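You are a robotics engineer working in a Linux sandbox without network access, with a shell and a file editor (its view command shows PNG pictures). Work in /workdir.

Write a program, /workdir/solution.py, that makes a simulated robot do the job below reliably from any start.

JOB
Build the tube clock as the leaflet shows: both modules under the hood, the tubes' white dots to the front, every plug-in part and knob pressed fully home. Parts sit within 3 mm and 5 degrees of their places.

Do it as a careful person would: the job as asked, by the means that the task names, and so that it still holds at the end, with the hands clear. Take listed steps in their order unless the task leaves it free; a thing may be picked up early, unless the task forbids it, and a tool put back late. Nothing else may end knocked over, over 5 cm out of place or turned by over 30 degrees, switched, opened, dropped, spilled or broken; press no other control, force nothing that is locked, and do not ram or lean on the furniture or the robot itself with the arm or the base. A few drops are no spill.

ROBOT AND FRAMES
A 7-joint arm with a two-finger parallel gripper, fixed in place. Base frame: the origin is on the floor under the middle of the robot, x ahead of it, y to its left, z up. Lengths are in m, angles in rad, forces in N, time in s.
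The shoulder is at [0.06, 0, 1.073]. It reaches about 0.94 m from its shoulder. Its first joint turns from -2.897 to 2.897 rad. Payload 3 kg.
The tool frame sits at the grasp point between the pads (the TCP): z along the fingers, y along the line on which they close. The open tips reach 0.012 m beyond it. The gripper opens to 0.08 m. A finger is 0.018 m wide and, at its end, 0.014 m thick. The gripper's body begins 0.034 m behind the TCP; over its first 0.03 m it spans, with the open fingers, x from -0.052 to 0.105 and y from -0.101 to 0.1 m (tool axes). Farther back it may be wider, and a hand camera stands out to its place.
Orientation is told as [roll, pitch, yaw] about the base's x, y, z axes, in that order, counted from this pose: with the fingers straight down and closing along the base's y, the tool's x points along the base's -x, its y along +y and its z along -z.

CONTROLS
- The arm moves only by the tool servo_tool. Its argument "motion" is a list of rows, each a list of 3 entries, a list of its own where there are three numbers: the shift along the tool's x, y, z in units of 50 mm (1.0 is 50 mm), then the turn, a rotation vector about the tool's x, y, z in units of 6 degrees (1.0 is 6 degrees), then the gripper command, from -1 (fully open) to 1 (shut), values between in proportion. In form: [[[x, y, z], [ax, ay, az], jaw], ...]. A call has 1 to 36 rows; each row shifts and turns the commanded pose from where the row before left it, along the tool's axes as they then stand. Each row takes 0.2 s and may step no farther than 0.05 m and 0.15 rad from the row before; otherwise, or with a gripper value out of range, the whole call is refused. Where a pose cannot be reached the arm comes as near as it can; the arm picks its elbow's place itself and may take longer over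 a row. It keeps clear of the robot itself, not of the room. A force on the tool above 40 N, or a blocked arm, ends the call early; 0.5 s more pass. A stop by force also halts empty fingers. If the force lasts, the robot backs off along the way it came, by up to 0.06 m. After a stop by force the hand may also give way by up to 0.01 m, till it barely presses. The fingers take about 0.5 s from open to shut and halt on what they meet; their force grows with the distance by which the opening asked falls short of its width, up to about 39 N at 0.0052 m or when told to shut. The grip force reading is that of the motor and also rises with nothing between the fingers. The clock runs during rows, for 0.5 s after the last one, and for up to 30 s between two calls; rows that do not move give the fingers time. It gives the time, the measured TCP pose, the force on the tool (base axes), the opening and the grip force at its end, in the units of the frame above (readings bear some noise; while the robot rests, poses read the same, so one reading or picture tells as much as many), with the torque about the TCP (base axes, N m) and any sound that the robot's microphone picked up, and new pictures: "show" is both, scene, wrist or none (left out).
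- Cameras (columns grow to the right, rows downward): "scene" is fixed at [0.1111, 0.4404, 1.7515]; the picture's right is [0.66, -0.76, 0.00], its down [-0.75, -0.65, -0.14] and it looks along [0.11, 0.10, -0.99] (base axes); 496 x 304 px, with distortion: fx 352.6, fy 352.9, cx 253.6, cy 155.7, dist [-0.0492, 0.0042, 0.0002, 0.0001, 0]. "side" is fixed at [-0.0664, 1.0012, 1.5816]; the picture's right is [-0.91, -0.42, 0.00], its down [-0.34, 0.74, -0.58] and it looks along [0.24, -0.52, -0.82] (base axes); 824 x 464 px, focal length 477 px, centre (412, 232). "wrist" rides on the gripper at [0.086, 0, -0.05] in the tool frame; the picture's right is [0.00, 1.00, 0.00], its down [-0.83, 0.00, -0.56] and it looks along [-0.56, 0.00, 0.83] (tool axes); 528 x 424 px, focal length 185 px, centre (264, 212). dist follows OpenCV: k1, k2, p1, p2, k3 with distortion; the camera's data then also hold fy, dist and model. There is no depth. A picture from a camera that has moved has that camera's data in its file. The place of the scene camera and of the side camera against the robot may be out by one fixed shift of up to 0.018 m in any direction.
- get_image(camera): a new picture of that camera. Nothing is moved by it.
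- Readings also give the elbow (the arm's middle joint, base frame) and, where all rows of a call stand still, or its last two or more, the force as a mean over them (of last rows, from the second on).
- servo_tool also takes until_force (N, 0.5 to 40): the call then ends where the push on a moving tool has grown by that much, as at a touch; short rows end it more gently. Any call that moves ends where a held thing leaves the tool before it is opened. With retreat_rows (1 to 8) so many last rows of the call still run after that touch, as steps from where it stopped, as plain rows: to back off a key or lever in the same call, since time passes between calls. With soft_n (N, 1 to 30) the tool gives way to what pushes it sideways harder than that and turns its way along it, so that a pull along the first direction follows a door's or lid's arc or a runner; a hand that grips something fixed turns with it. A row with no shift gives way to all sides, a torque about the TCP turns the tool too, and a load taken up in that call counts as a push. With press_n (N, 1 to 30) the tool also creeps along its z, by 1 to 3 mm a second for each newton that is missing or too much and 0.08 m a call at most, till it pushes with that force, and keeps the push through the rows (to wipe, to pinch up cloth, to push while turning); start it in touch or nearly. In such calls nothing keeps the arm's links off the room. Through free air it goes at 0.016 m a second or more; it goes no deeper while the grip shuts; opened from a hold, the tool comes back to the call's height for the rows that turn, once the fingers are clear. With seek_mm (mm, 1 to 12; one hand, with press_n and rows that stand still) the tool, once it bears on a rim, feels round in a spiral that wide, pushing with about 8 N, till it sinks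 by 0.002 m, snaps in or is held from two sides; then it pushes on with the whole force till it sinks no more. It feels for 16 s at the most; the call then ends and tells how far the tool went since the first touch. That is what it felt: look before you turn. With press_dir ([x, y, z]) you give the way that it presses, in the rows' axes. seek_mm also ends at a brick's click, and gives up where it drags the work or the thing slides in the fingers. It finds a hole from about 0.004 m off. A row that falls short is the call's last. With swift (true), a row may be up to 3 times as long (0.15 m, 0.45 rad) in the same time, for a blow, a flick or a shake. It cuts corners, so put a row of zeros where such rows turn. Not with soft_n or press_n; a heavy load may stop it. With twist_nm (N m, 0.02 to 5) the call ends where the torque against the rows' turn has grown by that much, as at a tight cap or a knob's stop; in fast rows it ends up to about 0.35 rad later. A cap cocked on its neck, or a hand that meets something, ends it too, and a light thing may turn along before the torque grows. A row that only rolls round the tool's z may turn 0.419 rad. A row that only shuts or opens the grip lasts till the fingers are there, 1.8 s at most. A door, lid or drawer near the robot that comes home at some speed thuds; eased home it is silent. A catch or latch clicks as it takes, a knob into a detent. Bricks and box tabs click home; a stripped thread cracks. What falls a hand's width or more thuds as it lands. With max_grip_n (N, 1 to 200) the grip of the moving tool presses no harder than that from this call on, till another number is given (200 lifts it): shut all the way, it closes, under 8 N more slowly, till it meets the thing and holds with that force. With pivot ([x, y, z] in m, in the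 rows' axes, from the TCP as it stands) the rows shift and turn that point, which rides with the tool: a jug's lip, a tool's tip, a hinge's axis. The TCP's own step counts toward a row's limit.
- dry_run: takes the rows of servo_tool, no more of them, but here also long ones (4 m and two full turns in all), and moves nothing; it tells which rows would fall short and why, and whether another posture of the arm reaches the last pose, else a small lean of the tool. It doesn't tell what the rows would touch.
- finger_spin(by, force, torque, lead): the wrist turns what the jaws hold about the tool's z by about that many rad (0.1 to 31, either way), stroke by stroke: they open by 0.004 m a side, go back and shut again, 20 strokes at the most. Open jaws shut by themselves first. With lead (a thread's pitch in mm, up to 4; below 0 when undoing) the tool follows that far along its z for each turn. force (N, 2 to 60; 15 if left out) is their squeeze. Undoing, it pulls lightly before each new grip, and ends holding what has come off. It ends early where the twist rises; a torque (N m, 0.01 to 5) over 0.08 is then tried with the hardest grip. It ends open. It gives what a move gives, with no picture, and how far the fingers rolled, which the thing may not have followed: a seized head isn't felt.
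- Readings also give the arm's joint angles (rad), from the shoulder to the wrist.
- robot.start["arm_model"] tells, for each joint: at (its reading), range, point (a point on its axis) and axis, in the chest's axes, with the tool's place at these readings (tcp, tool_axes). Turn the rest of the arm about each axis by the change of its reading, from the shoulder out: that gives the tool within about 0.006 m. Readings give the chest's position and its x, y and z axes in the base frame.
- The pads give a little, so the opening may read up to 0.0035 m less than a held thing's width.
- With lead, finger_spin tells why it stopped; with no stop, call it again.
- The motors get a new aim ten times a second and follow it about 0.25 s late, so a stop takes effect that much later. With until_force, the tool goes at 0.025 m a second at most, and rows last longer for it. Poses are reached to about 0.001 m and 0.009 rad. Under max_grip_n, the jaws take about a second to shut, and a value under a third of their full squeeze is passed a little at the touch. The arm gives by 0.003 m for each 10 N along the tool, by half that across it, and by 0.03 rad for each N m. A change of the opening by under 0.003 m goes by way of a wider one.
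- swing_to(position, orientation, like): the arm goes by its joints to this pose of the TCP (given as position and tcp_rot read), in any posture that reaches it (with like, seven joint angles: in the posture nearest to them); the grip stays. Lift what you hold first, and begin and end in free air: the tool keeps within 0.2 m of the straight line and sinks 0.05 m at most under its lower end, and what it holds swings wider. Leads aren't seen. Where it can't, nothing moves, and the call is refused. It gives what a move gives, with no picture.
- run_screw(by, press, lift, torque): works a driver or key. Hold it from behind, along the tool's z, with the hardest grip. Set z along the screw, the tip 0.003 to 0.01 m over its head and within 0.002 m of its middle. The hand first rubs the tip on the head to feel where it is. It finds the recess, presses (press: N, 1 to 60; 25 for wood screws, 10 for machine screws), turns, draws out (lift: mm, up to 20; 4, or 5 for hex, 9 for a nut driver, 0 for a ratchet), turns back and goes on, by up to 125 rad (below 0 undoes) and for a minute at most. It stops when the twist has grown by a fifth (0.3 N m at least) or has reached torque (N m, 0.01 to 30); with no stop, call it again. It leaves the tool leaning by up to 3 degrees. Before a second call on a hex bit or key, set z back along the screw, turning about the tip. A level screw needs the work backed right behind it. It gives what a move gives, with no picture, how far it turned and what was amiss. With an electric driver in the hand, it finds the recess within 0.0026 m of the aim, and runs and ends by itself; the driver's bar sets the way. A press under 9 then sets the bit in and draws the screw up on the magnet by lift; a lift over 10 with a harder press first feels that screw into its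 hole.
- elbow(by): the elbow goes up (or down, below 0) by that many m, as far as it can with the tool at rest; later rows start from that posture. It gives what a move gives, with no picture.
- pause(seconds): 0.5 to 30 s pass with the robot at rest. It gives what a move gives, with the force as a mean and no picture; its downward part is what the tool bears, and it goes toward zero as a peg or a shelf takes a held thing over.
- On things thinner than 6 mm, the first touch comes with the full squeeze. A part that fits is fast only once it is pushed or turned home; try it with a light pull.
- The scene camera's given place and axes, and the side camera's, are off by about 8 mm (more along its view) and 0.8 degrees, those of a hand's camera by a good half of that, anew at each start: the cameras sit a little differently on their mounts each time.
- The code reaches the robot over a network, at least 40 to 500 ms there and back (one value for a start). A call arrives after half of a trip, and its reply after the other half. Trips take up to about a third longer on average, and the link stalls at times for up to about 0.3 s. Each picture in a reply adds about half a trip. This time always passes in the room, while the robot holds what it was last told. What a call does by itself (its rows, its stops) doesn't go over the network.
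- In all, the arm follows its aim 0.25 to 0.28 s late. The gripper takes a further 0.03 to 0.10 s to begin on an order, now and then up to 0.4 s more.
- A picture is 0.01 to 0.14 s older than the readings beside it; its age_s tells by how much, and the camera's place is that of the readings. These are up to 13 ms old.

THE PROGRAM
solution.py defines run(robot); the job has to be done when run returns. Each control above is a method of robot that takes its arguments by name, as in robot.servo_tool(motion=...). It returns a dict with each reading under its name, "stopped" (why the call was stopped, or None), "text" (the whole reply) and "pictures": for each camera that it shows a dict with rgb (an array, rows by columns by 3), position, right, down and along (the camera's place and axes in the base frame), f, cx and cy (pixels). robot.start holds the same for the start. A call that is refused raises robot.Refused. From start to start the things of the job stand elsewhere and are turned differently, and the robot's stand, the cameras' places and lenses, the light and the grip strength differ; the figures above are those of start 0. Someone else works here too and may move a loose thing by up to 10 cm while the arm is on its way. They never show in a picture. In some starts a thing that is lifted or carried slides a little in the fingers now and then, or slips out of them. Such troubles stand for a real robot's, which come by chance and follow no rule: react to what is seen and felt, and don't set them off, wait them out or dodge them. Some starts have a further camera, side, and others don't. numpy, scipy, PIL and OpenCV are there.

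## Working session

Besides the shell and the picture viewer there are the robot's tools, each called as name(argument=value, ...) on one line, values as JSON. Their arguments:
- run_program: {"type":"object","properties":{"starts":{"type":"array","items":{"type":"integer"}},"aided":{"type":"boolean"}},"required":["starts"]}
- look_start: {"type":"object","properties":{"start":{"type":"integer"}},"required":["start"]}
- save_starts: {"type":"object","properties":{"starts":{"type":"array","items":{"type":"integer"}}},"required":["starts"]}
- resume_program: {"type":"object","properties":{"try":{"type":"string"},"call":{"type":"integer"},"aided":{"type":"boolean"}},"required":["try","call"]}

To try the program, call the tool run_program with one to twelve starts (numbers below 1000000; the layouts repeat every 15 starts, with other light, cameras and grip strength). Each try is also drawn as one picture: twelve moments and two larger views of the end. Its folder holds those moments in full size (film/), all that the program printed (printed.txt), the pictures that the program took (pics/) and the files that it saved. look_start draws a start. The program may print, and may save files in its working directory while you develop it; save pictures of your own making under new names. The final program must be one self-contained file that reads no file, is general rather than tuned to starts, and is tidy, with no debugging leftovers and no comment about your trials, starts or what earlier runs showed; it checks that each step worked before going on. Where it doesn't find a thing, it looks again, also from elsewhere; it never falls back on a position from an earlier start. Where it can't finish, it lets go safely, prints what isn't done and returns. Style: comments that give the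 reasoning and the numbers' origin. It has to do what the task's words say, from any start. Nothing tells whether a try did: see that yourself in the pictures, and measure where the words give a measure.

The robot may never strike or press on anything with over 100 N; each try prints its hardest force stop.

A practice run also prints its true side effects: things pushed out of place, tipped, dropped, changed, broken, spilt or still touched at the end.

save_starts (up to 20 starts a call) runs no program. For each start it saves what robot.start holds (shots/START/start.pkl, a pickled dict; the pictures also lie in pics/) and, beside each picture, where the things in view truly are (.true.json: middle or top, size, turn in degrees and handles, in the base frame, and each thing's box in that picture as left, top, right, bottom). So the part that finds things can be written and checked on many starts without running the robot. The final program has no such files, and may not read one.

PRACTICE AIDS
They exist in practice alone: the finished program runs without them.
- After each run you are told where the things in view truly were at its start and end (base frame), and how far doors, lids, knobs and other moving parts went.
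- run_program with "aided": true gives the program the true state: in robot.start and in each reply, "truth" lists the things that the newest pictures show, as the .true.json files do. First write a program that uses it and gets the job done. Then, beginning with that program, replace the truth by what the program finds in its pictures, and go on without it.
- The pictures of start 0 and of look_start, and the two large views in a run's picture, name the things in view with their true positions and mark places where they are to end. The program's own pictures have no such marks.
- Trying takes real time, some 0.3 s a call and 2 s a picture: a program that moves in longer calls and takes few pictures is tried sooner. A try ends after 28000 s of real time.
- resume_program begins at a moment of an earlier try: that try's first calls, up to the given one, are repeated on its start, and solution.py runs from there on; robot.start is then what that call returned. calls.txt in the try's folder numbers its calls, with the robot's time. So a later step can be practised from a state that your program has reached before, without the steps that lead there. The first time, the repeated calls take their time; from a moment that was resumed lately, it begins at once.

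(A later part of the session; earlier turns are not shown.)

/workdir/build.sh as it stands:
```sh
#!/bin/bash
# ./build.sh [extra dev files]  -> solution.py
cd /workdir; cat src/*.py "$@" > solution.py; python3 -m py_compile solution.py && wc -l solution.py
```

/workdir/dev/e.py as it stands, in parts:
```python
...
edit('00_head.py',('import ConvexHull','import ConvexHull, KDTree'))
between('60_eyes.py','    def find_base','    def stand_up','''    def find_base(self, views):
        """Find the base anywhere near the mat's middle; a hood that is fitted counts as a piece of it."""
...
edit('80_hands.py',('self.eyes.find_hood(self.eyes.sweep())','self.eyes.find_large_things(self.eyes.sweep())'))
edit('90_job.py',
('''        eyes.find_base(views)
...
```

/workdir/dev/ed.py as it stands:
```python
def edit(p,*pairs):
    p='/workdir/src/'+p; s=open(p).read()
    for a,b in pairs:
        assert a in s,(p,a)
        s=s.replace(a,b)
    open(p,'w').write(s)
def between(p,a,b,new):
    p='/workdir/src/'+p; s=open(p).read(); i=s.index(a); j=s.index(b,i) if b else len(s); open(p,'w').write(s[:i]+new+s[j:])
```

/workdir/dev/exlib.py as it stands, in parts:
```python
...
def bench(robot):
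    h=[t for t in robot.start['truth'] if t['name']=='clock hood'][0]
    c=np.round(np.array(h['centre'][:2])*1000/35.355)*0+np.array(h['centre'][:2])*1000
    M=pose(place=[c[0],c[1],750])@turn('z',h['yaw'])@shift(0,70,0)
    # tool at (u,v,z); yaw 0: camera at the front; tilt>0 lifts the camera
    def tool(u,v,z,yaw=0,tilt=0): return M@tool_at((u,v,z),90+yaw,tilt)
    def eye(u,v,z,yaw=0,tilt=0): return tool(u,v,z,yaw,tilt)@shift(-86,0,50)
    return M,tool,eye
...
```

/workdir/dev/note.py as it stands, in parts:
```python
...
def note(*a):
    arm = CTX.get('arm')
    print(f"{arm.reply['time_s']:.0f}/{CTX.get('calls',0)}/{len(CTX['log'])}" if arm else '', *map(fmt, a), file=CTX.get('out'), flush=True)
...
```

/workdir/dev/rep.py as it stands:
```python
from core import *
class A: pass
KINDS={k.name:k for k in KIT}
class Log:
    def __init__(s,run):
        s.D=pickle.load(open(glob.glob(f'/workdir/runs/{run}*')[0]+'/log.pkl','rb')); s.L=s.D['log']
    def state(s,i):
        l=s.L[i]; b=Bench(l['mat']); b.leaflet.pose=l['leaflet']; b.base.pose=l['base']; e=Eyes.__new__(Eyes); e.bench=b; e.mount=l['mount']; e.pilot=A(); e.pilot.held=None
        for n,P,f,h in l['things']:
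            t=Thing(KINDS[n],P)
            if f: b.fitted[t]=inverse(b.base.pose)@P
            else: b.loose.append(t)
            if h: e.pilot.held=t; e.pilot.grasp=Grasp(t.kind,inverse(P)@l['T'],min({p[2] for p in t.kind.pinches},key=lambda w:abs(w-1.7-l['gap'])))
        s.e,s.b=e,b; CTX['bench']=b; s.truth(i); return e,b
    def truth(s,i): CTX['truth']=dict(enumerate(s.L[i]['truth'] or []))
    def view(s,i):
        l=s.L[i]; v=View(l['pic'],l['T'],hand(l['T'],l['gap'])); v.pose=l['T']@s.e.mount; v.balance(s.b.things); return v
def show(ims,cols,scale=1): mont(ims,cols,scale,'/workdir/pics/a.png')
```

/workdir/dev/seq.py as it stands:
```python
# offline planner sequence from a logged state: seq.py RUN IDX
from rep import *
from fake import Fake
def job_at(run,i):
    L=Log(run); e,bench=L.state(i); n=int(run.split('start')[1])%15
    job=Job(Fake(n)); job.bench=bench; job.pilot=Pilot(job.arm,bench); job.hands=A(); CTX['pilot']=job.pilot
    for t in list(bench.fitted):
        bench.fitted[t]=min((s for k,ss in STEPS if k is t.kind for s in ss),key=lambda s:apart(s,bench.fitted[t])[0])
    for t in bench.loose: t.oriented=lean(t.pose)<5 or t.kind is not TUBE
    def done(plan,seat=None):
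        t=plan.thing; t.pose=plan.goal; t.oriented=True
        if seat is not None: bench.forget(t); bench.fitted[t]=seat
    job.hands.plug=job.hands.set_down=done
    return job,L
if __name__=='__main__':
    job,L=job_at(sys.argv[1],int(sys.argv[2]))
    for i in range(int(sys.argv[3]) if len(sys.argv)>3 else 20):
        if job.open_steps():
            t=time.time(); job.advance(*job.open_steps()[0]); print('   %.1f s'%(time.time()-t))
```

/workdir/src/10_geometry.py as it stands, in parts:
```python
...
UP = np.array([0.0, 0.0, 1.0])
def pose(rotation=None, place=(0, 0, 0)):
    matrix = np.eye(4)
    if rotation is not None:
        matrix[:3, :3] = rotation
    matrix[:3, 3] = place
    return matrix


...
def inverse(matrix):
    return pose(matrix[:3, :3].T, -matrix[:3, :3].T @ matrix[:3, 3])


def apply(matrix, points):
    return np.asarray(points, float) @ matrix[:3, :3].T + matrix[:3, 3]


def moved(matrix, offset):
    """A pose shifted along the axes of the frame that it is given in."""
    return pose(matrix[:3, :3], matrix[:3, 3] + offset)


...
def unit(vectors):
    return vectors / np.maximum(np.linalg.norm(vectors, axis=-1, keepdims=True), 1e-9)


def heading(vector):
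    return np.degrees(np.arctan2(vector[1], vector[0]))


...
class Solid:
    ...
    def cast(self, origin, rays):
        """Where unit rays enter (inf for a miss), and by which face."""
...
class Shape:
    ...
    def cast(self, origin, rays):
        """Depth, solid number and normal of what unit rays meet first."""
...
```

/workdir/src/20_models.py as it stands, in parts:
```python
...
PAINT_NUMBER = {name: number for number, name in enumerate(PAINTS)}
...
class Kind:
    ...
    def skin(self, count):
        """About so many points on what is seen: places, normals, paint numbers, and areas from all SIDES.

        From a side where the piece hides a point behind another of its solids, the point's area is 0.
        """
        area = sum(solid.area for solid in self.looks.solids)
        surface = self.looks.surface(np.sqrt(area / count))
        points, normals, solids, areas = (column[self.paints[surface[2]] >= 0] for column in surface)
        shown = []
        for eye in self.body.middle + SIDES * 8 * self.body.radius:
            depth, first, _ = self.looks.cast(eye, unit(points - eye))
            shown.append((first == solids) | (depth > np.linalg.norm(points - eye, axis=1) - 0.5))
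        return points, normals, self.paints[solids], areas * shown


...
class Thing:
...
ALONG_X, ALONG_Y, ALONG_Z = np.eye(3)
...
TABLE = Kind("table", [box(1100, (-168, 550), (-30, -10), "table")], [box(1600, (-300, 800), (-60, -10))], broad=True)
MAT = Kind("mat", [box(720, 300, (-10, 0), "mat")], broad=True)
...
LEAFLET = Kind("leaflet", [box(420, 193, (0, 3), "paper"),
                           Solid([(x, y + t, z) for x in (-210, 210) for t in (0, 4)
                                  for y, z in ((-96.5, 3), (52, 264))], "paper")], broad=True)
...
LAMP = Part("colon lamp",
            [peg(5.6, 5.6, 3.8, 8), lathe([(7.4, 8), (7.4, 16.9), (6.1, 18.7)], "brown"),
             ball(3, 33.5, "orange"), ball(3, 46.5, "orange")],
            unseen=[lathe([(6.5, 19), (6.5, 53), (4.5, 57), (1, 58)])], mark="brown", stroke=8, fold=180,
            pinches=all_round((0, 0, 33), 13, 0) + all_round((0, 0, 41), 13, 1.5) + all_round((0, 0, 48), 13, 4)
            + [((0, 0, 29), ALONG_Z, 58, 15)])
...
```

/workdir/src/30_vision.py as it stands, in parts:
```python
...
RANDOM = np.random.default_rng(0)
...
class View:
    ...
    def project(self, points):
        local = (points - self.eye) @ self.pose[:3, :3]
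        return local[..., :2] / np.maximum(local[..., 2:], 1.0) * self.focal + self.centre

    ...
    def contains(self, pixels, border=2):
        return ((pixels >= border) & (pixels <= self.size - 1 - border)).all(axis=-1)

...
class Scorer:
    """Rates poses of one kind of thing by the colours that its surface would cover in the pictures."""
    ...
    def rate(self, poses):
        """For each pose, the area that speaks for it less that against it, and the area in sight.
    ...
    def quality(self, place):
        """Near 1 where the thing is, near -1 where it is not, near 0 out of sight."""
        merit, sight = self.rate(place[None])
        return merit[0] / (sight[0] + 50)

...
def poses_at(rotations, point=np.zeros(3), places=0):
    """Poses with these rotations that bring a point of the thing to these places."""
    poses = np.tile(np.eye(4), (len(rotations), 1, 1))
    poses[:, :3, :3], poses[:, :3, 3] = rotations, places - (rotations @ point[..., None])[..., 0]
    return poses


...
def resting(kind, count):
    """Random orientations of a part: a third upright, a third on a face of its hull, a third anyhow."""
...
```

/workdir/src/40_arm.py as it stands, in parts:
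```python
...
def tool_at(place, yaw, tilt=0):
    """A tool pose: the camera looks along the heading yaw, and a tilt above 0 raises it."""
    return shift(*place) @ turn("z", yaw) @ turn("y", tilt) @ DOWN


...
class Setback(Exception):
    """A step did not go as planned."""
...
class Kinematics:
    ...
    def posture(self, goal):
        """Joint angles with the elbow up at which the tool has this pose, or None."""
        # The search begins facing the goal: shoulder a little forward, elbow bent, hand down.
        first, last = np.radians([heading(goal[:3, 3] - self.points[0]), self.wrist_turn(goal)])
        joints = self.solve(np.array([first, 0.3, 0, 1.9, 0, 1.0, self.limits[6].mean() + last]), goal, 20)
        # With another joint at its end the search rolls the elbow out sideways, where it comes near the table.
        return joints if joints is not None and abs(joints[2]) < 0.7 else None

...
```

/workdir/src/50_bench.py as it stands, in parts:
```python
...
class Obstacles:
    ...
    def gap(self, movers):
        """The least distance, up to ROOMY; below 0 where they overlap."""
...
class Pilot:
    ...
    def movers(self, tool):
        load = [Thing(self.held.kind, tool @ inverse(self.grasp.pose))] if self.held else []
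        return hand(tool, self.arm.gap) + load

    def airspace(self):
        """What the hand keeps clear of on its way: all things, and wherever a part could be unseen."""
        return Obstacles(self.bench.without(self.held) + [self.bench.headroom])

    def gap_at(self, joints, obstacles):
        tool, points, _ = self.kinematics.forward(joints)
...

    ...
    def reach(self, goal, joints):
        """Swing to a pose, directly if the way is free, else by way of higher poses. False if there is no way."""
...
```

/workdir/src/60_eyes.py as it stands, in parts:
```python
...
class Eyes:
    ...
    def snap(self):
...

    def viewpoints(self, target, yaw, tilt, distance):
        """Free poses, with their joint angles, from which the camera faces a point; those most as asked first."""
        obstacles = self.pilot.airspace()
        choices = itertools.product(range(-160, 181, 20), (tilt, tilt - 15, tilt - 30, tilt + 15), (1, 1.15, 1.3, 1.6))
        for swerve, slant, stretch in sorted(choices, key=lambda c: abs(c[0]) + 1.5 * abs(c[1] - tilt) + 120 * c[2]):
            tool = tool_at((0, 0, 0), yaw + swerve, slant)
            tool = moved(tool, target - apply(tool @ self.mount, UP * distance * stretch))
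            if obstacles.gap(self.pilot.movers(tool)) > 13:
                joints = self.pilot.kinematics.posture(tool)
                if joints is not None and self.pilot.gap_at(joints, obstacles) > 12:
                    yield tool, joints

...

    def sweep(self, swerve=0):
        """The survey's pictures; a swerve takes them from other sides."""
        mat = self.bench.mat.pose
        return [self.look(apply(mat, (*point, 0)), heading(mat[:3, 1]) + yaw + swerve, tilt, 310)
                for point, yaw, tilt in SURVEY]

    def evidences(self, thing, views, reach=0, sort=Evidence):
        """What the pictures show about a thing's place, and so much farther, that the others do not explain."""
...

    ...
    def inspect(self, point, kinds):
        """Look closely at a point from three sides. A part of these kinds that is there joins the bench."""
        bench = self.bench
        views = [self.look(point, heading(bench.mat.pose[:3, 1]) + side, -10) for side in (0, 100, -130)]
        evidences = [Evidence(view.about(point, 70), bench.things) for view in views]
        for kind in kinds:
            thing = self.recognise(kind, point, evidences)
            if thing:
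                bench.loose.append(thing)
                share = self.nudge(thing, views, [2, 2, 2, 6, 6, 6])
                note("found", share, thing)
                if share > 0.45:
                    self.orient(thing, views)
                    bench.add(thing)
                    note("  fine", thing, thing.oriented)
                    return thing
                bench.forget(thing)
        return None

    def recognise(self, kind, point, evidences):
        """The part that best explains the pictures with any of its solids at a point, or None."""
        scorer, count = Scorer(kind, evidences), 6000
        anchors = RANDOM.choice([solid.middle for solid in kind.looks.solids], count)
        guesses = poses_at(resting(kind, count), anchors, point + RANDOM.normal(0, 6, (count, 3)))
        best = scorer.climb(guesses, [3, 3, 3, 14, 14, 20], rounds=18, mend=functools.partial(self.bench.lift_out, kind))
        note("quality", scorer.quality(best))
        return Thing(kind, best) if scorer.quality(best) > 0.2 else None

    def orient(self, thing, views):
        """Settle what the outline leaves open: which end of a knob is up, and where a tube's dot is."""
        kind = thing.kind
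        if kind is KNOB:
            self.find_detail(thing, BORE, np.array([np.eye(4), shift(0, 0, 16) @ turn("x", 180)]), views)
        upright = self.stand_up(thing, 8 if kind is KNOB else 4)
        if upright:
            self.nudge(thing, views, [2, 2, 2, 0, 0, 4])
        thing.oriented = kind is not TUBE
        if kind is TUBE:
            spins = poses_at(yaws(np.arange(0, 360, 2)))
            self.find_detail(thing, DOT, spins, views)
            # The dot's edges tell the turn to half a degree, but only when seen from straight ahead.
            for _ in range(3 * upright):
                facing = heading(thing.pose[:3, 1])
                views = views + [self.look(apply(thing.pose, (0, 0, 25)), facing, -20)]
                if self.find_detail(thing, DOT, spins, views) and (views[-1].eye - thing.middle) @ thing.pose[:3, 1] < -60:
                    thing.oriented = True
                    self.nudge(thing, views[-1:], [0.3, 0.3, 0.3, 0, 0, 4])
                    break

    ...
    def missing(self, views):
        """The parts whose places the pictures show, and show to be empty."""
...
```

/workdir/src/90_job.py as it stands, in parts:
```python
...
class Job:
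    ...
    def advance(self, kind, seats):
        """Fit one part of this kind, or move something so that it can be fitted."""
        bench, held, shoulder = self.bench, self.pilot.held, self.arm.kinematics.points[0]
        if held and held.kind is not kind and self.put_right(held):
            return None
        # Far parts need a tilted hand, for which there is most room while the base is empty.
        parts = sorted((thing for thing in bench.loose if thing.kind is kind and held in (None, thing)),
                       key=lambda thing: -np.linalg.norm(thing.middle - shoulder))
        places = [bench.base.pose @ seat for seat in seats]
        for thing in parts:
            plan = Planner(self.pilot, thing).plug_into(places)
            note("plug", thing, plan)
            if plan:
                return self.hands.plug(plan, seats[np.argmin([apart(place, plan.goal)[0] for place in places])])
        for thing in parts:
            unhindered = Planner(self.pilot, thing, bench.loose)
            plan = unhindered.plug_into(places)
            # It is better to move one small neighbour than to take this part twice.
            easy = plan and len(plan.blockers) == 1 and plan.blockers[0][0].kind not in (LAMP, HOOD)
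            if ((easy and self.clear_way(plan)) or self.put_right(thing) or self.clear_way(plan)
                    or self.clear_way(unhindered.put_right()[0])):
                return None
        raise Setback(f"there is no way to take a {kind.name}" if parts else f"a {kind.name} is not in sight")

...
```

View /workdir/pics/a.png

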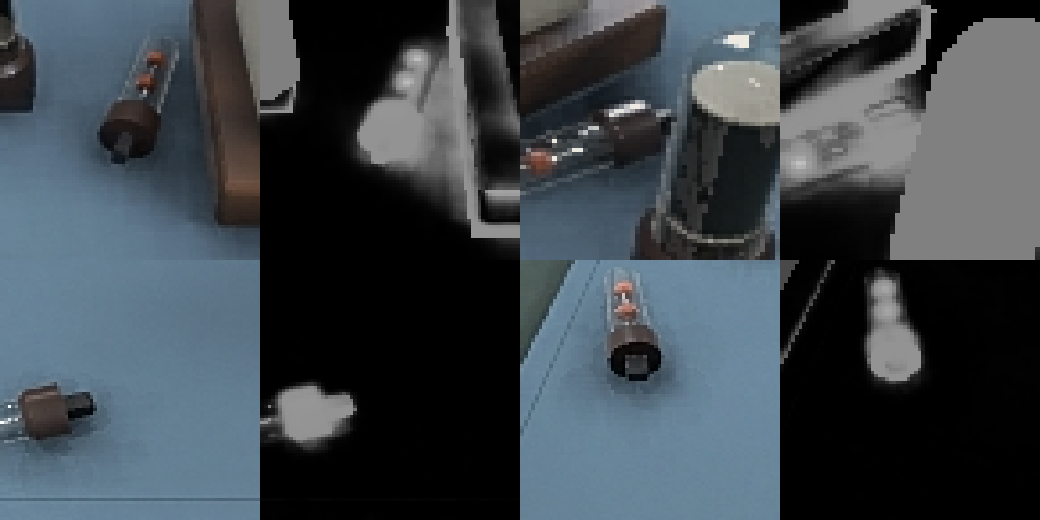

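```bash
cd /workdir/dev && python3 - <<'EOF'
from ed import *
between('60_eyes.py','    def recognise(','    def orient(','''    def recognise(self, kind, point, evidences):
        """The part that best explains the pictures with any of its solids at a point, or None."""
        scorer, count = Scorer(kind, evidences), 6000
        search = functools.partial(scorer.climb, spread=[3, 3, 3, 14, 14, 20], rounds=18,
                                   mend=functools.partial(self.bench.lift_out, kind))
        anchors = RANDOM.choice([solid.middle for solid in kind.looks.solids], count)
        best = search(poses_at(resting(kind, count), anchors, point + RANDOM.normal(0, 6, (count, 3))))
        if kind is LAMP:
            # All that shows well of a lamp is its foot; once that is found, the glass is swung about it.
            foot = (0, 0, 13)
            best = search(np.concatenate([[best], poses_at(resting(kind, count), np.array(foot), apply(best, foot))]))
        note("quality", scorer.quality(best))
        return Thing(kind, best) if scorer.quality(best) > 0.2 else None

''')
edit('20_models.py',('''        return points, normals, self.paints[solids], areas * shown''',
'''        # The lamp's two small dots are all that tells which way it points, so they count threefold.
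        return points, normals, self.paints[solids], areas * shown * np.where(self.paints[solids] == PAINT_NUMBER["orange"], 3, 1)'''))
EOF
OMP_NUM_THREADS=1 timeout 550 python3 t22.py colon 4 all
```

```text
024_start91 134 colon (-192 48 12) 93 OFF(0.4 0.6 2.8 1.5) OFF(0.4 0.6 2.6 0.5) OFF(0.4 0.6 3.1 1.3) OFF(0.4 0.6 2.5 1)
024_start91 150 colon (-191 48 12) 93 OFF(0.4 0.6 3.1 1.5) OFF(0.4 0.6 3.1 1) OFF(0.4 0.6 3.1 1.7) OFF(0.4 0.6 3.1 1.8)
{('colon', 'ok'): 88, ('colon', 'OFF'): 8, ('colon', 'none'): 8} 281 s
```

```bash
cd /workdir/dev && python3 - <<'EOF'
from ed import *
between('60_eyes.py','    def viewpoints(','    def sweep(','''    def hidden(self, target, eyes):
        """For each place of the camera, the share of the 30 mm about a point that known things hide."""
        hits = [np.any([np.isfinite(thing.kind.body.cast(apply(inverse(thing.pose), point),
                                                         unit(eyes - point) @ thing.pose[:3, :3])[0])
                        for thing in self.bench.things if thing.kind not in (TABLE, MAT, LEAFLET)], axis=0)
                for point in target + 15 * np.array([(0, 0, 0), ALONG_X, -ALONG_X, ALONG_Y, -ALONG_Y])]
        return np.mean(hits, axis=0)

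    def viewpoints(self, target, yaw, tilt, distance, unhidden):
        """Free poses, with their joint angles, from which the camera faces a point; those most as asked first."""
        obstacles, tools, costs = self.pilot.airspace(), [], []
        for swerve, slant, stretch in itertools.product(range(-160, 181, 20), (0, -15, -30, 15, 30), (1, 1.15, 1.3, 1.6)):
            tool = tool_at((0, 0, 0), yaw + swerve, tilt + slant)
            tools.append(moved(tool, target - apply(tool @ self.mount, UP * distance * stretch)))
            costs.append(abs(swerve) + 1.5 * abs(slant) + 120 * stretch)
        if unhidden:
            costs += 120 * self.hidden(target, (np.array(tools) @ self.mount)[:, :3, 3])
        for tool in np.array(tools)[np.argsort(costs, kind="stable")]:
            if obstacles.gap(self.pilot.movers(tool)) > 13:
                joints = self.pilot.kinematics.posture(tool)
                if joints is not None and self.pilot.gap_at(joints, obstacles) > 12:
                    yield tool, joints

    def look(self, target, yaw, tilt=0, distance=150, unhidden=False):
        viewpoints = itertools.islice(self.viewpoints(target, yaw, tilt, distance, unhidden), 0, 30, 5)
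        if not any(self.pilot.reach(*viewpoint) for viewpoint in viewpoints):
            raise Setback("there is no place to look from")
        return self.snap()

''')
edit('60_eyes.py',('''views = [self.look(point, heading(bench.mat.pose[:3, 1]) + side, -10) for side in (0, 100, -130)]''',
'''views = [self.look(point, heading(bench.mat.pose[:3, 1]) + side, -10, unhidden=True) for side in (0, 100, -130)]'''))
edit('90_job.py',('''        raise Setback(f"there is no way to take a''','''        for thing in parts:
            thing.doubted = True
        raise Setback(f"there is no way to take a'''))
EOF
cat t16.py; cat > t23.py <<'EOF'
# false alarms of missing() for things that are truly there
from rep import *
import core,collections
core.note=lambda *a:None
R=collections.defaultdict(list); rng=np.random.default_rng(0)
for d in sorted(d for r in ('019','022','024') for d in glob.glob(f'/workdir/runs/{r}_*/log.pkl')):
    run=d.split('/')[-2]; L=Log(run)
    for i in rng.choice(np.arange(30,min(len(L.L),150)),25,replace=False):
        e,b=L.state(i); v=L.view(i)
        for t in b.things:
            if t.kind is LAMP and t is not e.pilot.held and v.contains(v.project(t.middle),10) and np.linalg.norm(v.eye-t.middle)<420 and any('colon' in x['name'] and np.linalg.norm(np.array(x['centre'])*1000-t.middle)<3 for x in L.L[i]['truth'] or []):
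                m,s=Scorer(t.kind,e.evidences(t,[v])).rate(t.pose[None]); R[0].append(m[0]/(s[0]+50))
                P=t.pose; t.pose=moved(P,np.array([30,-30,0])); m,s=Scorer(t.kind,e.evidences(t,[v])).rate(t.pose[None]); R[1].append(m[0]/(s[0]+50))
for k in R: print(k,len(R[k]),np.percentile(R[k],[0,2,10,50,90,100]))
EOF
OMP_NUM_THREADS=1 timeout 550 python3 t23.py
```

```text
# all survey/inspect viewpoints offline for logged states
from seq import *
for run in sys.argv[1:]:
    L=Log(run); i=min(len(L.L)-1,45)
    job,L=job_at(run,i); b=job.bench; arm=job.arm; f=arm.robot
    e=Eyes(job.pilot,f.start); e.mount=L.L[i]['mount']; e.snap=lambda: None
    qs=[]; t0=time.time()
    def look(*a):
        try: e.look(*a); qs.append(np.r_[arm.joints,heading(arm.pose[:3,1])-90-a[1]])
        except Setback as s: print('FAIL',a,s)
    mat=b.mat.pose
    for sw in (0,25,-25):
        for point,yaw,tilt in SURVEY: look(apply(mat,(*point,0)),heading(mat[:3,1])+yaw+sw,tilt,310)
    for p in [(u,v,10) for u in (-300,-225,-100,100,225,300) for v in (-120,-85,70)]:
        for side in (0,100,-130): look(apply(mat,p),heading(mat[:3,1])+side,-10)
    qs=np.array(qs); qs[:,7]=(qs[:,7]+180)%360-180
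    print(run,len(qs),'min',qs.min(0),'\n   max',qs.max(0),'swerved',(abs(qs[:,7])>30).sum(),'%.0f s'%(time.time()-t0))
0 179 [-0.15 -0.04  0.    0.29  0.52  0.62]
1 179 [-0.88 -0.81 -0.7  -0.46  0.    0.  ]
```

```bash
cd /workdir/dev && sed -i 's/try: e.look(\*a)/try: e.look(*a,unhidden=len(a)==3)/' t16.py && OMP_NUM_THREADS=1 timeout 550 python3 t16.py 022_start52 022_start56 && cd .. && ./build.sh dev/note.py
```

```text
022_start52 75 min [ -0.13  -0.39  -0.66   1.5   -0.61   0.15  -3.55 -40.  ] 
   max [ 1.86  0.75  0.68  2.94  0.85  1.24  1.98 40.  ] swerved 2 23 s
022_start56 75 min [   0.37   -0.03   -0.55    0.79   -0.68    0.09   -3.55 -100.  ] 
   max [ 1.78  1.16  0.54  2.73  0.48  1.61  1.98 60.  ] swerved 4 25 s
2183 solution.py
```

run_program(starts=[105,106,107,108,109,110,111,112,113,114,115,117], aided=true)

```text
start 105: the program ran to its end; ended at 1086 s after 558 calls; force stops 0; side effects: none; picture: runs/025_start105/film.png
truly, at the start (base frame, m): clock hood middle [0.198, 0.509, 0.766], turned -45.0 degrees; blue power module middle [0.346, 0.339, 0.762], turned -45.0 degrees; purple timer module middle [0.028, 0.658, 0.762], turned -45.0 degrees; number tube middle [0.085, 0.82, 0.786], turned -45.0 degrees; number tube middle [0.134, 0.771, 0.786], turned -45.0 degrees; number tube middle [0.46, 0.445, 0.786], turned -45.0 degrees; number tube middle [0.469, 0.35, 0.761], turned 154.0 degrees; colon lamp middle [-0.07, 0.79, 0.769], turned -20.0 degrees; brass knob middle [0.017, 0.775, 0.758], turned -27.0 degrees; brass knob middle [0.444, 0.356, 0.758], turned -103.0 degrees; clock board middle [0.247, 0.559, 0.75], turned -45.0 degrees; clock base middle [0.29, 0.601, 0.783], turned -45.0 degrees
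truly, at the end (base frame, m): clock hood middle [0.289, 0.599, 0.788], turned -45.0 degrees; blue power module middle [0.209, 0.678, 0.786], turned -45.0 degrees; purple timer module middle [0.369, 0.52, 0.786], turned -45.0 degrees; number tube middle [0.238, 0.65, 0.83], turned -46.0 degrees; number tube middle [0.34, 0.548, 0.83], turned -45.0 degrees; number tube middle [0.265, 0.622, 0.831], turned -46.0 degrees; number tube middle [0.313, 0.575, 0.83], turned -44.0 degrees; colon lamp middle [0.289, 0.599, 0.826], turned 135.0 degrees; brass knob middle [0.187, 0.7, 0.814], turned 153.0 degrees; brass knob middle [0.391, 0.498, 0.814], turned 168.0 degrees; clock base middle [0.289, 0.599, 0.783], turned -45.0 degrees; clock board middle [0.248, 0.559, 0.75], turned -45.0 degrees; clock leaflet middle [0.463, 0.795, 0.873], turned -49.0 degrees
The clock is built.

start 106: the program ran to its end; ended at 967 s after 399 calls; force stops 0; side effects: none; picture: runs/025_start106/film.png
truly, at the start (base frame, m): clock hood middle [0.269, 0.368, 0.766], turned -45.0 degrees; blue power module middle [0.417, 0.198, 0.762], turned -45.0 degrees; purple timer module middle [0.099, 0.516, 0.762], turned -45.0 degrees; number tube middle [0.156, 0.679, 0.786], turned -45.0 degrees; number tube middle [0.205, 0.629, 0.786], turned -45.0 degrees; number tube middle [0.53, 0.304, 0.786], turned -45.0 degrees; number tube middle [0.58, 0.255, 0.786], turned -45.0 degrees; colon lamp middle [0.12, 0.637, 0.779], turned -89.0 degrees; brass knob middle [0.092, 0.615, 0.758], turned -45.0 degrees; brass knob middle [0.495, 0.212, 0.758], turned -45.0 degrees; clock board middle [0.318, 0.417, 0.75], turned -45.0 degrees; clock base middle [0.361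, 0.46, 0.783], turned -45.0 degrees
truly, at the end (base frame, m): clock hood middle [0.36, 0.459, 0.788], turned -45.0 degrees; blue power module middle [0.281, 0.539, 0.786], turned -45.0 degrees; purple timer module middle [0.44, 0.38, 0.786], turned -45.0 degrees; number tube middle [0.309, 0.51, 0.83], turned -45.0 degrees; number tube middle [0.411, 0.409, 0.83], turned -46.0 degrees; number tube middle [0.384, 0.436, 0.83], turned -45.0 degrees; number tube middle [0.336, 0.484, 0.83], turned -45.0 degrees; colon lamp middle [0.36, 0.459, 0.825], turned 134.0 degrees; brass knob middle [0.462, 0.358, 0.814], turned -17.0 degrees; brass knob middle [0.259, 0.561, 0.814], turned -19.0 degrees; clock base middle [0.36, 0.459, 0.783], turned -45.0 degrees; clock board middle [0.318, 0.417, 0.75], turned -45.0 degrees; clock leaflet middle [0.632, 0.564, 0.873], turned -35.0 degrees
Setback: the knob is not in the hand.
The clock is built.

start 107: the program ran to its end; ended at 777 s after 407 calls; force stops 0; side effects: none; picture: runs/025_start107/film.png
truly, at the start (base frame, m): clock hood middle [0.198, 0.509, 0.766], turned -45.0 degrees; blue power module middle [0.346, 0.339, 0.762], turned -45.0 degrees; purple timer module middle [0.028, 0.658, 0.762], turned -45.0 degrees; number tube middle [0.085, 0.82, 0.786], turned -45.0 degrees; number tube middle [0.134, 0.771, 0.786], turned -45.0 degrees; number tube middle [0.46, 0.445, 0.786], turned -45.0 degrees; number tube middle [0.509, 0.396, 0.786], turned -45.0 degrees; colon lamp middle [0.273, 0.74, 0.779], turned -176.0 degrees; brass knob middle [0.002, 0.762, 0.758], turned -69.0 degrees; brass knob middle [0.413, 0.362, 0.758], turned 70.0 degrees; clock board middle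 [0.247, 0.559, 0.75], turned -45.0 degrees; clock base middle [0.29, 0.601, 0.783], turned -45.0 degrees
truly, at the end (base frame, m): clock hood middle [0.29, 0.601, 0.788], turned -45.0 degrees; blue power module middle [0.211, 0.68, 0.786], turned -45.0 degrees; purple timer module middle [0.369, 0.522, 0.786], turned -46.0 degrees; number tube middle [0.239, 0.652, 0.83], turned -45.0 degrees; number tube middle [0.341, 0.55, 0.83], turned -45.0 degrees; number tube middle [0.314, 0.577, 0.83], turned -45.0 degrees; number tube middle [0.266, 0.625, 0.83], turned -46.0 degrees; colon lamp middle [0.29, 0.601, 0.825], turned -45.0 degrees; brass knob middle [0.188, 0.703, 0.814], turned -139.0 degrees; brass knob middle [0.392, 0.499, 0.814], turned 66.0 degrees; clock base middle [0.29, 0.601, 0.783], turned -45.0 degrees; clock board middle [0.247, 0.559, 0.75], turned -45.0 degrees; clock leaflet middle [0.427, 0.839, 0.873], turned -29.0 degrees
The clock is built.

start 108: the program ran to its end; ended at 902 s after 425 calls; force stops 0; side effects: none; picture: runs/025_start108/film.png
truly, at the start (base frame, m): clock hood middle [0.269, 0.368, 0.766], turned -45.0 degrees; blue power module middle [0.417, 0.198, 0.762], turned -45.0 degrees; purple timer module middle [0.099, 0.516, 0.762], turned -45.0 degrees; number tube middle [0.173, 0.688, 0.784], turned -168.0 degrees; number tube middle [0.206, 0.655, 0.784], turned 19.0 degrees; number tube middle [0.53, 0.304, 0.786], turned -45.0 degrees; number tube middle [0.586, 0.275, 0.784], turned 120.0 degrees; colon lamp middle [0.443, 0.482, 0.779], turned -153.0 degrees; brass knob middle [0.092, 0.615, 0.758], turned -45.0 degrees; brass knob middle [0.515, 0.214, 0.758],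 turned 47.0 degrees; clock board middle [0.318, 0.417, 0.75], turned -45.0 degrees; clock base middle [0.361, 0.46, 0.783], turned -45.0 degrees
truly, at the end (base frame, m): clock hood middle [0.36, 0.459, 0.788], turned -45.0 degrees; blue power module middle [0.281, 0.539, 0.786], turned -45.0 degrees; purple timer module middle [0.439, 0.38, 0.786], turned -44.0 degrees; number tube middle [0.309, 0.51, 0.831], turned -45.0 degrees; number tube middle [0.411, 0.409, 0.831], turned -46.0 degrees; number tube middle [0.336, 0.483, 0.83], turned -43.0 degrees; number tube middle [0.384, 0.435, 0.831], turned -45.0 degrees; colon lamp middle [0.36, 0.459, 0.825], turned 135.0 degrees; brass knob middle [0.258, 0.561, 0.814], turned -20.0 degrees; brass knob middle [0.462, 0.358, 0.814], turned 77.0 degrees; clock base middle [0.36, 0.459, 0.783], turned -45.0 degrees; clock board middle [0.318, 0.417, 0.75], turned -45.0 degrees; clock leaflet middle [0.606, 0.632, 0.873], turned -62.0 degrees
The clock is built.

start 109: the program ran to its end; ended at 1252 s after 547 calls; force stops 0; side effects: none; picture: runs/025_start109/film.png
truly, at the start (base frame, m): clock hood middle [0.233, 0.474, 0.766], turned -45.0 degrees; blue power module middle [0.378, 0.325, 0.76], turned 47.0 degrees; purple timer module middle [0.087, 0.642, 0.76], turned 7.0 degrees; number tube middle [0.12, 0.785, 0.786], turned -45.0 degrees; number tube middle [0.17, 0.735, 0.786], turned -45.0 degrees; number tube middle [0.46, 0.436, 0.774], turned 155.0 degrees; number tube middle [0.556, 0.435, 0.761], turned 31.0 degrees; colon lamp middle [0.112, 0.718, 0.779], turned 8.0 degrees; brass knob middle [0.057, 0.721, 0.758], turned -45.0 degrees; brass knob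 middle [0.462, 0.344, 0.758], turned -5.0 degrees; clock board middle [0.283, 0.523, 0.75], turned -45.0 degrees; clock base middle [0.325, 0.566, 0.783], turned -45.0 degrees
truly, at the end (base frame, m): clock hood middle [0.325, 0.566, 0.788], turned -45.0 degrees; blue power module middle [0.246, 0.645, 0.786], turned -45.0 degrees; purple timer module middle [0.404, 0.487, 0.786], turned -45.0 degrees; number tube middle [0.274, 0.617, 0.831], turned -45.0 degrees; number tube middle [0.376, 0.515, 0.83], turned -44.0 degrees; number tube middle [0.301, 0.59, 0.831], turned -46.0 degrees; number tube middle [0.349, 0.542, 0.83], turned -45.0 degrees; colon lamp middle [0.325, 0.566, 0.825], turned 135.0 degrees; brass knob middle [0.224, 0.668, 0.814], turned -178.0 degrees; brass knob middle [0.427, 0.464, 0.814], turned 6.0 degrees; clock base middle [0.325, 0.566, 0.783], turned -45.0 degrees; clock board middle [0.283, 0.523, 0.75], turned -45.0 degrees; clock leaflet middle [0.604, 0.672, 0.873], turned -29.0 degrees
Setback: something has been moved.
The clock is built.

start 110: the program ran to its end; ended at 819 s after 401 calls; force stops 0; side effects: none; picture: runs/025_start110/film.png
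truly, at the start (base frame, m): clock hood middle [0.269, 0.509, 0.766], turned -45.0 degrees; blue power module middle [0.417, 0.339, 0.762], turned -45.0 degrees; purple timer module middle [0.099, 0.658, 0.762], turned -45.0 degrees; number tube middle [0.156, 0.82, 0.786], turned -45.0 degrees; number tube middle [0.205, 0.771, 0.786], turned -45.0 degrees; number tube middle [0.53, 0.445, 0.786], turned -45.0 degrees; number tube middle [0.614, 0.439, 0.761], turned -35.0 degrees; colon lamp middle [0.03, 0.646, 0.779], turned -127.0 degrees; brass knob middle [0.092, 0.757, 0.758], turned -45.0 degrees; brass knob middle [0.479, 0.358, 0.758], turned -2.0 degrees
truly, at the end (base frame, m): clock hood middle [0.36, 0.601, 0.788], turned -45.0 degrees; blue power module middle [0.281, 0.68, 0.786], turned -45.0 degrees; purple timer module middle [0.439, 0.522, 0.786], turned -45.0 degrees; number tube middle [0.309, 0.652, 0.83], turned -45.0 degrees; number tube middle [0.411, 0.55, 0.83], turned -45.0 degrees; number tube middle [0.336, 0.625, 0.831], turned -44.0 degrees; number tube middle [0.384, 0.577, 0.831], turned -45.0 degrees; colon lamp middle [0.36, 0.601, 0.825], turned 134.0 degrees; brass knob middle [0.259, 0.703, 0.814], turned 101.0 degrees; brass knob middle [0.462, 0.499, 0.814], turned 130.0 degrees; clock base middle [0.36, 0.601, 0.783], turned -45.0 degrees; clock board middle [0.318, 0.559, 0.75], turned -45.0 degrees; clock leaflet middle [0.544, 0.773, 0.873], turned -40.0 degrees
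The clock is built.

start 111: the program ran to its end; ended at 779 s after 408 calls; force stops 0; side effects: none; picture: runs/025_start111/film.png
truly, at the start (base frame, m): clock hood middle [0.198, 0.509, 0.766], turned -45.0 degrees; blue power module middle [0.346, 0.339, 0.762], turned -45.0 degrees; purple timer module middle [0.028, 0.658, 0.762], turned -45.0 degrees; number tube middle [0.085, 0.82, 0.786], turned -45.0 degrees; number tube middle [0.159, 0.77, 0.784], turned 71.0 degrees; number tube middle [0.46, 0.445, 0.786], turned -45.0 degrees; number tube middle [0.509, 0.396, 0.786], turned -45.0 degrees; colon lamp middle [0.305, 0.684, 0.779], turned -165.0 degrees; brass knob middle [0.021, 0.757, 0.758], turned -45.0 degrees; brass knob middle [0.421, 0.376, 0.758], turned 128.0 degrees; clock board middle [0.247, 0.559, 0.75], turned -45.0 degrees; clock base middle [0.29, 0.601, 0.783], turned -45.0 degrees
truly, at the end (base frame, m): clock hood middle [0.29, 0.601, 0.788], turned -45.0 degrees; blue power module middle [0.211, 0.681, 0.786], turned -45.0 degrees; purple timer module middle [0.369, 0.522, 0.786], turned -45.0 degrees; number tube middle [0.239, 0.652, 0.83], turned -45.0 degrees; number tube middle [0.341, 0.55, 0.83], turned -45.0 degrees; number tube middle [0.314, 0.577, 0.83], turned -44.0 degrees; number tube middle [0.266, 0.625, 0.83], turned -45.0 degrees; colon lamp middle [0.29, 0.601, 0.825], turned 134.0 degrees; brass knob middle [0.188, 0.703, 0.814], turned -51.0 degrees; brass knob middle [0.392, 0.499, 0.814], turned 141.0 degrees; clock base middle [0.29, 0.601, 0.783], turned -45.0 degrees; clock board middle [0.247, 0.559, 0.75], turned -45.0 degrees; clock leaflet middle [0.503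, 0.794, 0.873], turned -58.0 degrees
The clock is built.

start 112: the program ran to its end; ended at 889 s after 387 calls; force stops 0; side effects: none; picture: runs/025_start112/film.png
truly, at the start (base frame, m): clock hood middle [0.233, 0.332, 0.766], turned -45.0 degrees; blue power module middle [0.382, 0.163, 0.762], turned -45.0 degrees; purple timer module middle [0.064, 0.481, 0.762], turned -45.0 degrees; number tube middle [0.12, 0.643, 0.786], turned -45.0 degrees; number tube middle [0.17, 0.594, 0.786], turned -45.0 degrees; number tube middle [0.495, 0.269, 0.786], turned -45.0 degrees; number tube middle [0.544, 0.219, 0.786], turned -45.0 degrees; colon lamp middle [0.31, 0.558, 0.779], turned 6.0 degrees; brass knob middle [0.043, 0.586, 0.758], turned -14.0 degrees; brass knob middle [0.46, 0.177, 0.758], turned -45.0 degrees; clock base middle [0.325, 0.424, 0.783], turned -45.0 degrees; clock board middle [0.283, 0.382, 0.75], turned -45.0 degrees; clock leaflet middle [0.571, 0.577, 0.873], turned -44.0 degrees
truly, at the end (base frame, m): clock hood middle [0.325, 0.422, 0.788], turned -45.0 degrees; blue power module middle [0.246, 0.502, 0.786], turned -45.0 degrees; purple timer module middle [0.404, 0.343, 0.786], turned -45.0 degrees; number tube middle [0.274, 0.473, 0.83], turned -45.0 degrees; number tube middle [0.376, 0.371, 0.831], turned -45.0 degrees; number tube middle [0.349, 0.398, 0.83], turned -44.0 degrees; number tube middle [0.301, 0.446, 0.83], turned -45.0 degrees; colon lamp middle [0.325, 0.422, 0.826], turned -45.0 degrees; brass knob middle [0.224, 0.524, 0.814], turned 5.0 degrees; brass knob middle [0.427, 0.32, 0.814], turned 54.0 degrees; clock base middle [0.325, 0.422, 0.783], turned -45.0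 degrees; clock board middle [0.283, 0.382, 0.75], turned -45.0 degrees; clock leaflet middle [0.571, 0.577, 0.873], turned -44.0 degrees
The clock is built.

start 113: the program ran to its end; ended at 1093 s after 541 calls; force stops 0; side effects: none; picture: runs/025_start113/film.png
truly, at the start (base frame, m): clock hood middle [0.163, 0.474, 0.766], turned -45.0 degrees; blue power module middle [0.331, 0.313, 0.76], turned -149.0 degrees; purple timer module middle [0.001, 0.655, 0.76], turned -83.0 degrees; number tube middle [0.093, 0.825, 0.761], turned -54.0 degrees; number tube middle [0.099, 0.735, 0.786], turned -45.0 degrees; number tube middle [0.424, 0.41, 0.786], turned -45.0 degrees; number tube middle [0.474, 0.361, 0.786], turned -45.0 degrees; colon lamp middle [0.077, 0.663, 0.779], turned 141.0 degrees; brass knob middle [-0.013, 0.73, 0.758], turned -36.0 degrees; brass knob middle [0.389, 0.318, 0.758], turned -45.0 degrees
truly, at the end (base frame, m): clock hood middle [0.254, 0.566, 0.788], turned -45.0 degrees; blue power module middle [0.175, 0.645, 0.786], turned -45.0 degrees; purple timer module middle [0.333, 0.487, 0.786], turned -45.0 degrees; number tube middle [0.278, 0.542, 0.83], turned -46.0 degrees; number tube middle [0.203, 0.617, 0.83], turned -46.0 degrees; number tube middle [0.23, 0.59, 0.83], turned -46.0 degrees; number tube middle [0.305, 0.515, 0.831], turned -45.0 degrees; colon lamp middle [0.254, 0.566, 0.825], turned -46.0 degrees; brass knob middle [0.153, 0.668, 0.814], turned -21.0 degrees; brass knob middle [0.356, 0.464, 0.814], turned 8.0 degrees; clock base middle [0.254, 0.566, 0.783], turned -45.0 degrees; clock board middle [0.212, 0.523, 0.75], turned -45.0 degrees; clock leaflet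 middle [0.441, 0.766, 0.873], turned -37.0 degrees
The clock is built.

start 114: the program ran to its end; ended at 899 s after 435 calls; force stops 0; side effects: none; picture: runs/025_start114/film.png
truly, at the start (base frame, m): clock hood middle [0.269, 0.438, 0.766], turned -45.0 degrees; blue power module middle [0.429, 0.304, 0.76], turned -50.0 degrees; purple timer module middle [0.119, 0.582, 0.761], turned 25.0 degrees; number tube middle [0.156, 0.75, 0.786], turned -45.0 degrees; number tube middle [0.205, 0.7, 0.786], turned -45.0 degrees; number tube middle [0.53, 0.375, 0.786], turned -45.0 degrees; number tube middle [0.58, 0.325, 0.786], turned -45.0 degrees; colon lamp middle [0.191, 0.421, 0.779], turned -152.0 degrees; brass knob middle [0.092, 0.686, 0.758], turned -45.0 degrees; brass knob middle [0.495, 0.283, 0.758], turned -45.0 degrees
truly, at the end (base frame, m): clock hood middle [0.361, 0.529, 0.788], turned -45.0 degrees; blue power module middle [0.281, 0.609, 0.786], turned -45.0 degrees; purple timer module middle [0.44, 0.451, 0.786], turned -44.0 degrees; number tube middle [0.31, 0.581, 0.83], turned -44.0 degrees; number tube middle [0.412, 0.479, 0.831], turned -44.0 degrees; number tube middle [0.384, 0.506, 0.83], turned -45.0 degrees; number tube middle [0.337, 0.554, 0.831], turned -45.0 degrees; colon lamp middle [0.361, 0.53, 0.825], turned 135.0 degrees; brass knob middle [0.259, 0.632, 0.814], turned -16.0 degrees; brass knob middle [0.462, 0.428, 0.814], turned -132.0 degrees; clock base middle [0.361, 0.53, 0.783], turned -45.0 degrees; clock board middle [0.318, 0.488, 0.75], turned -45.0 degrees; clock leaflet middle [0.551, 0.703, 0.873], turned -40.0 degrees
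Setback: the hand met something: stopped in row 9: the force on the tool changed by as much as was asked; the commanded pose now lies on the row's line, as far along as the tool got.
The clock is built.

start 115: the program ran to its end; ended at 845 s after 408 calls; force stops 0; side effects: none; picture: runs/025_start115/film.png
truly, at the start (base frame, m): clock hood middle [0.269, 0.438, 0.766], turned -45.0 degrees; blue power module middle [0.417, 0.269, 0.762], turned -45.0 degrees; purple timer module middle [0.099, 0.587, 0.762], turned -45.0 degrees; number tube middle [0.156, 0.75, 0.786], turned -45.0 degrees; number tube middle [0.205, 0.7, 0.786], turned -45.0 degrees; number tube middle [0.53, 0.375, 0.786], turned -45.0 degrees; number tube middle [0.529, 0.3, 0.761], turned -61.0 degrees; colon lamp middle [0.057, 0.651, 0.779], turned -63.0 degrees; brass knob middle [0.092, 0.686, 0.758], turned -45.0 degrees; brass knob middle [0.479, 0.283, 0.758], turned -93.0 degrees; clock board middle [0.318, 0.488, 0.75], turned -45.0 degrees; clock base middle [0.361, 0.53, 0.783], turned -45.0 degrees
truly, at the end (base frame, m): clock hood middle [0.361, 0.53, 0.788], turned -45.0 degrees; blue power module middle [0.281, 0.609, 0.786], turned -46.0 degrees; purple timer module middle [0.439, 0.451, 0.786], turned -45.0 degrees; number tube middle [0.31, 0.581, 0.83], turned -46.0 degrees; number tube middle [0.411, 0.479, 0.83], turned -45.0 degrees; number tube middle [0.336, 0.554, 0.831], turned -44.0 degrees; number tube middle [0.385, 0.506, 0.83], turned -44.0 degrees; colon lamp middle [0.36, 0.53, 0.825], turned 135.0 degrees; brass knob middle [0.259, 0.632, 0.814], turned -108.0 degrees; brass knob middle [0.462, 0.428, 0.814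], turned -67.0 degrees; clock base middle [0.36, 0.53, 0.783], turned -45.0 degrees; clock board middle [0.318, 0.488, 0.75], turned -45.0 degrees; clock leaflet middle [0.504, 0.756, 0.873], turned -53.0 degrees
Setback: the number tube has slid by 10 mm and swung by 0 degrees.
Setback: a swing fell short: the held thing left the tool; the commanded pose is now the measured one.
The clock is built.

start 117: the program ran to its end; ended at 926 s after 434 calls; force stops 0; side effects: none; picture: runs/025_start117/film.png
truly, at the start (base frame, m): clock hood middle [0.269, 0.368, 0.766], turned -45.0 degrees; blue power module middle [0.417, 0.198, 0.762], turned -45.0 degrees; purple timer module middle [0.103, 0.541, 0.76], turned -167.0 degrees; number tube middle [0.156, 0.679, 0.786], turned -45.0 degrees; number tube middle [0.205, 0.629, 0.786], turned -45.0 degrees; number tube middle [0.531, 0.304, 0.786], turned -45.0 degrees; number tube middle [0.558, 0.304, 0.761], turned 26.0 degrees; colon lamp middle [0.192, 0.365, 0.779], turned -89.0 degrees; brass knob middle [0.092, 0.615, 0.758], turned -45.0 degrees; brass knob middle [0.495, 0.212, 0.758], turned -45.0 degrees; clock board middle [0.318, 0.417, 0.75], turned -45.0 degrees; clock base middle [0.361, 0.46, 0.783], turned -45.0 degrees
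truly, at the end (base frame, m): clock hood middle [0.36, 0.46, 0.788], turned -45.0 degrees; blue power module middle [0.281, 0.539, 0.786], turned -45.0 degrees; purple timer module middle [0.439, 0.381, 0.786], turned -45.0 degrees; number tube middle [0.309, 0.511, 0.83], turned -44.0 degrees; number tube middle [0.411, 0.408, 0.831], turned -46.0 degrees; number tube middle [0.336, 0.484, 0.83], turned -45.0 degrees; number tube middle [0.384, 0.436, 0.83], turned -45.0 degrees; colon lamp middle [0.36, 0.46, 0.825], turned 135.0 degrees; brass knob middle [0.258, 0.561, 0.814], turned -15.0 degrees; brass knob middle [0.462, 0.358, 0.814], turned 53.0 degrees; clock base middle [0.36, 0.46, 0.783], turned -45.0 degrees; clock board middle [0.318, 0.417, 0.75], turned -45.0 degrees; clock leaflet middle [0.55, 0.667, 0.873], turned -61.0 degrees
Setback: the fingers missed the purple module.
The clock is built.
```

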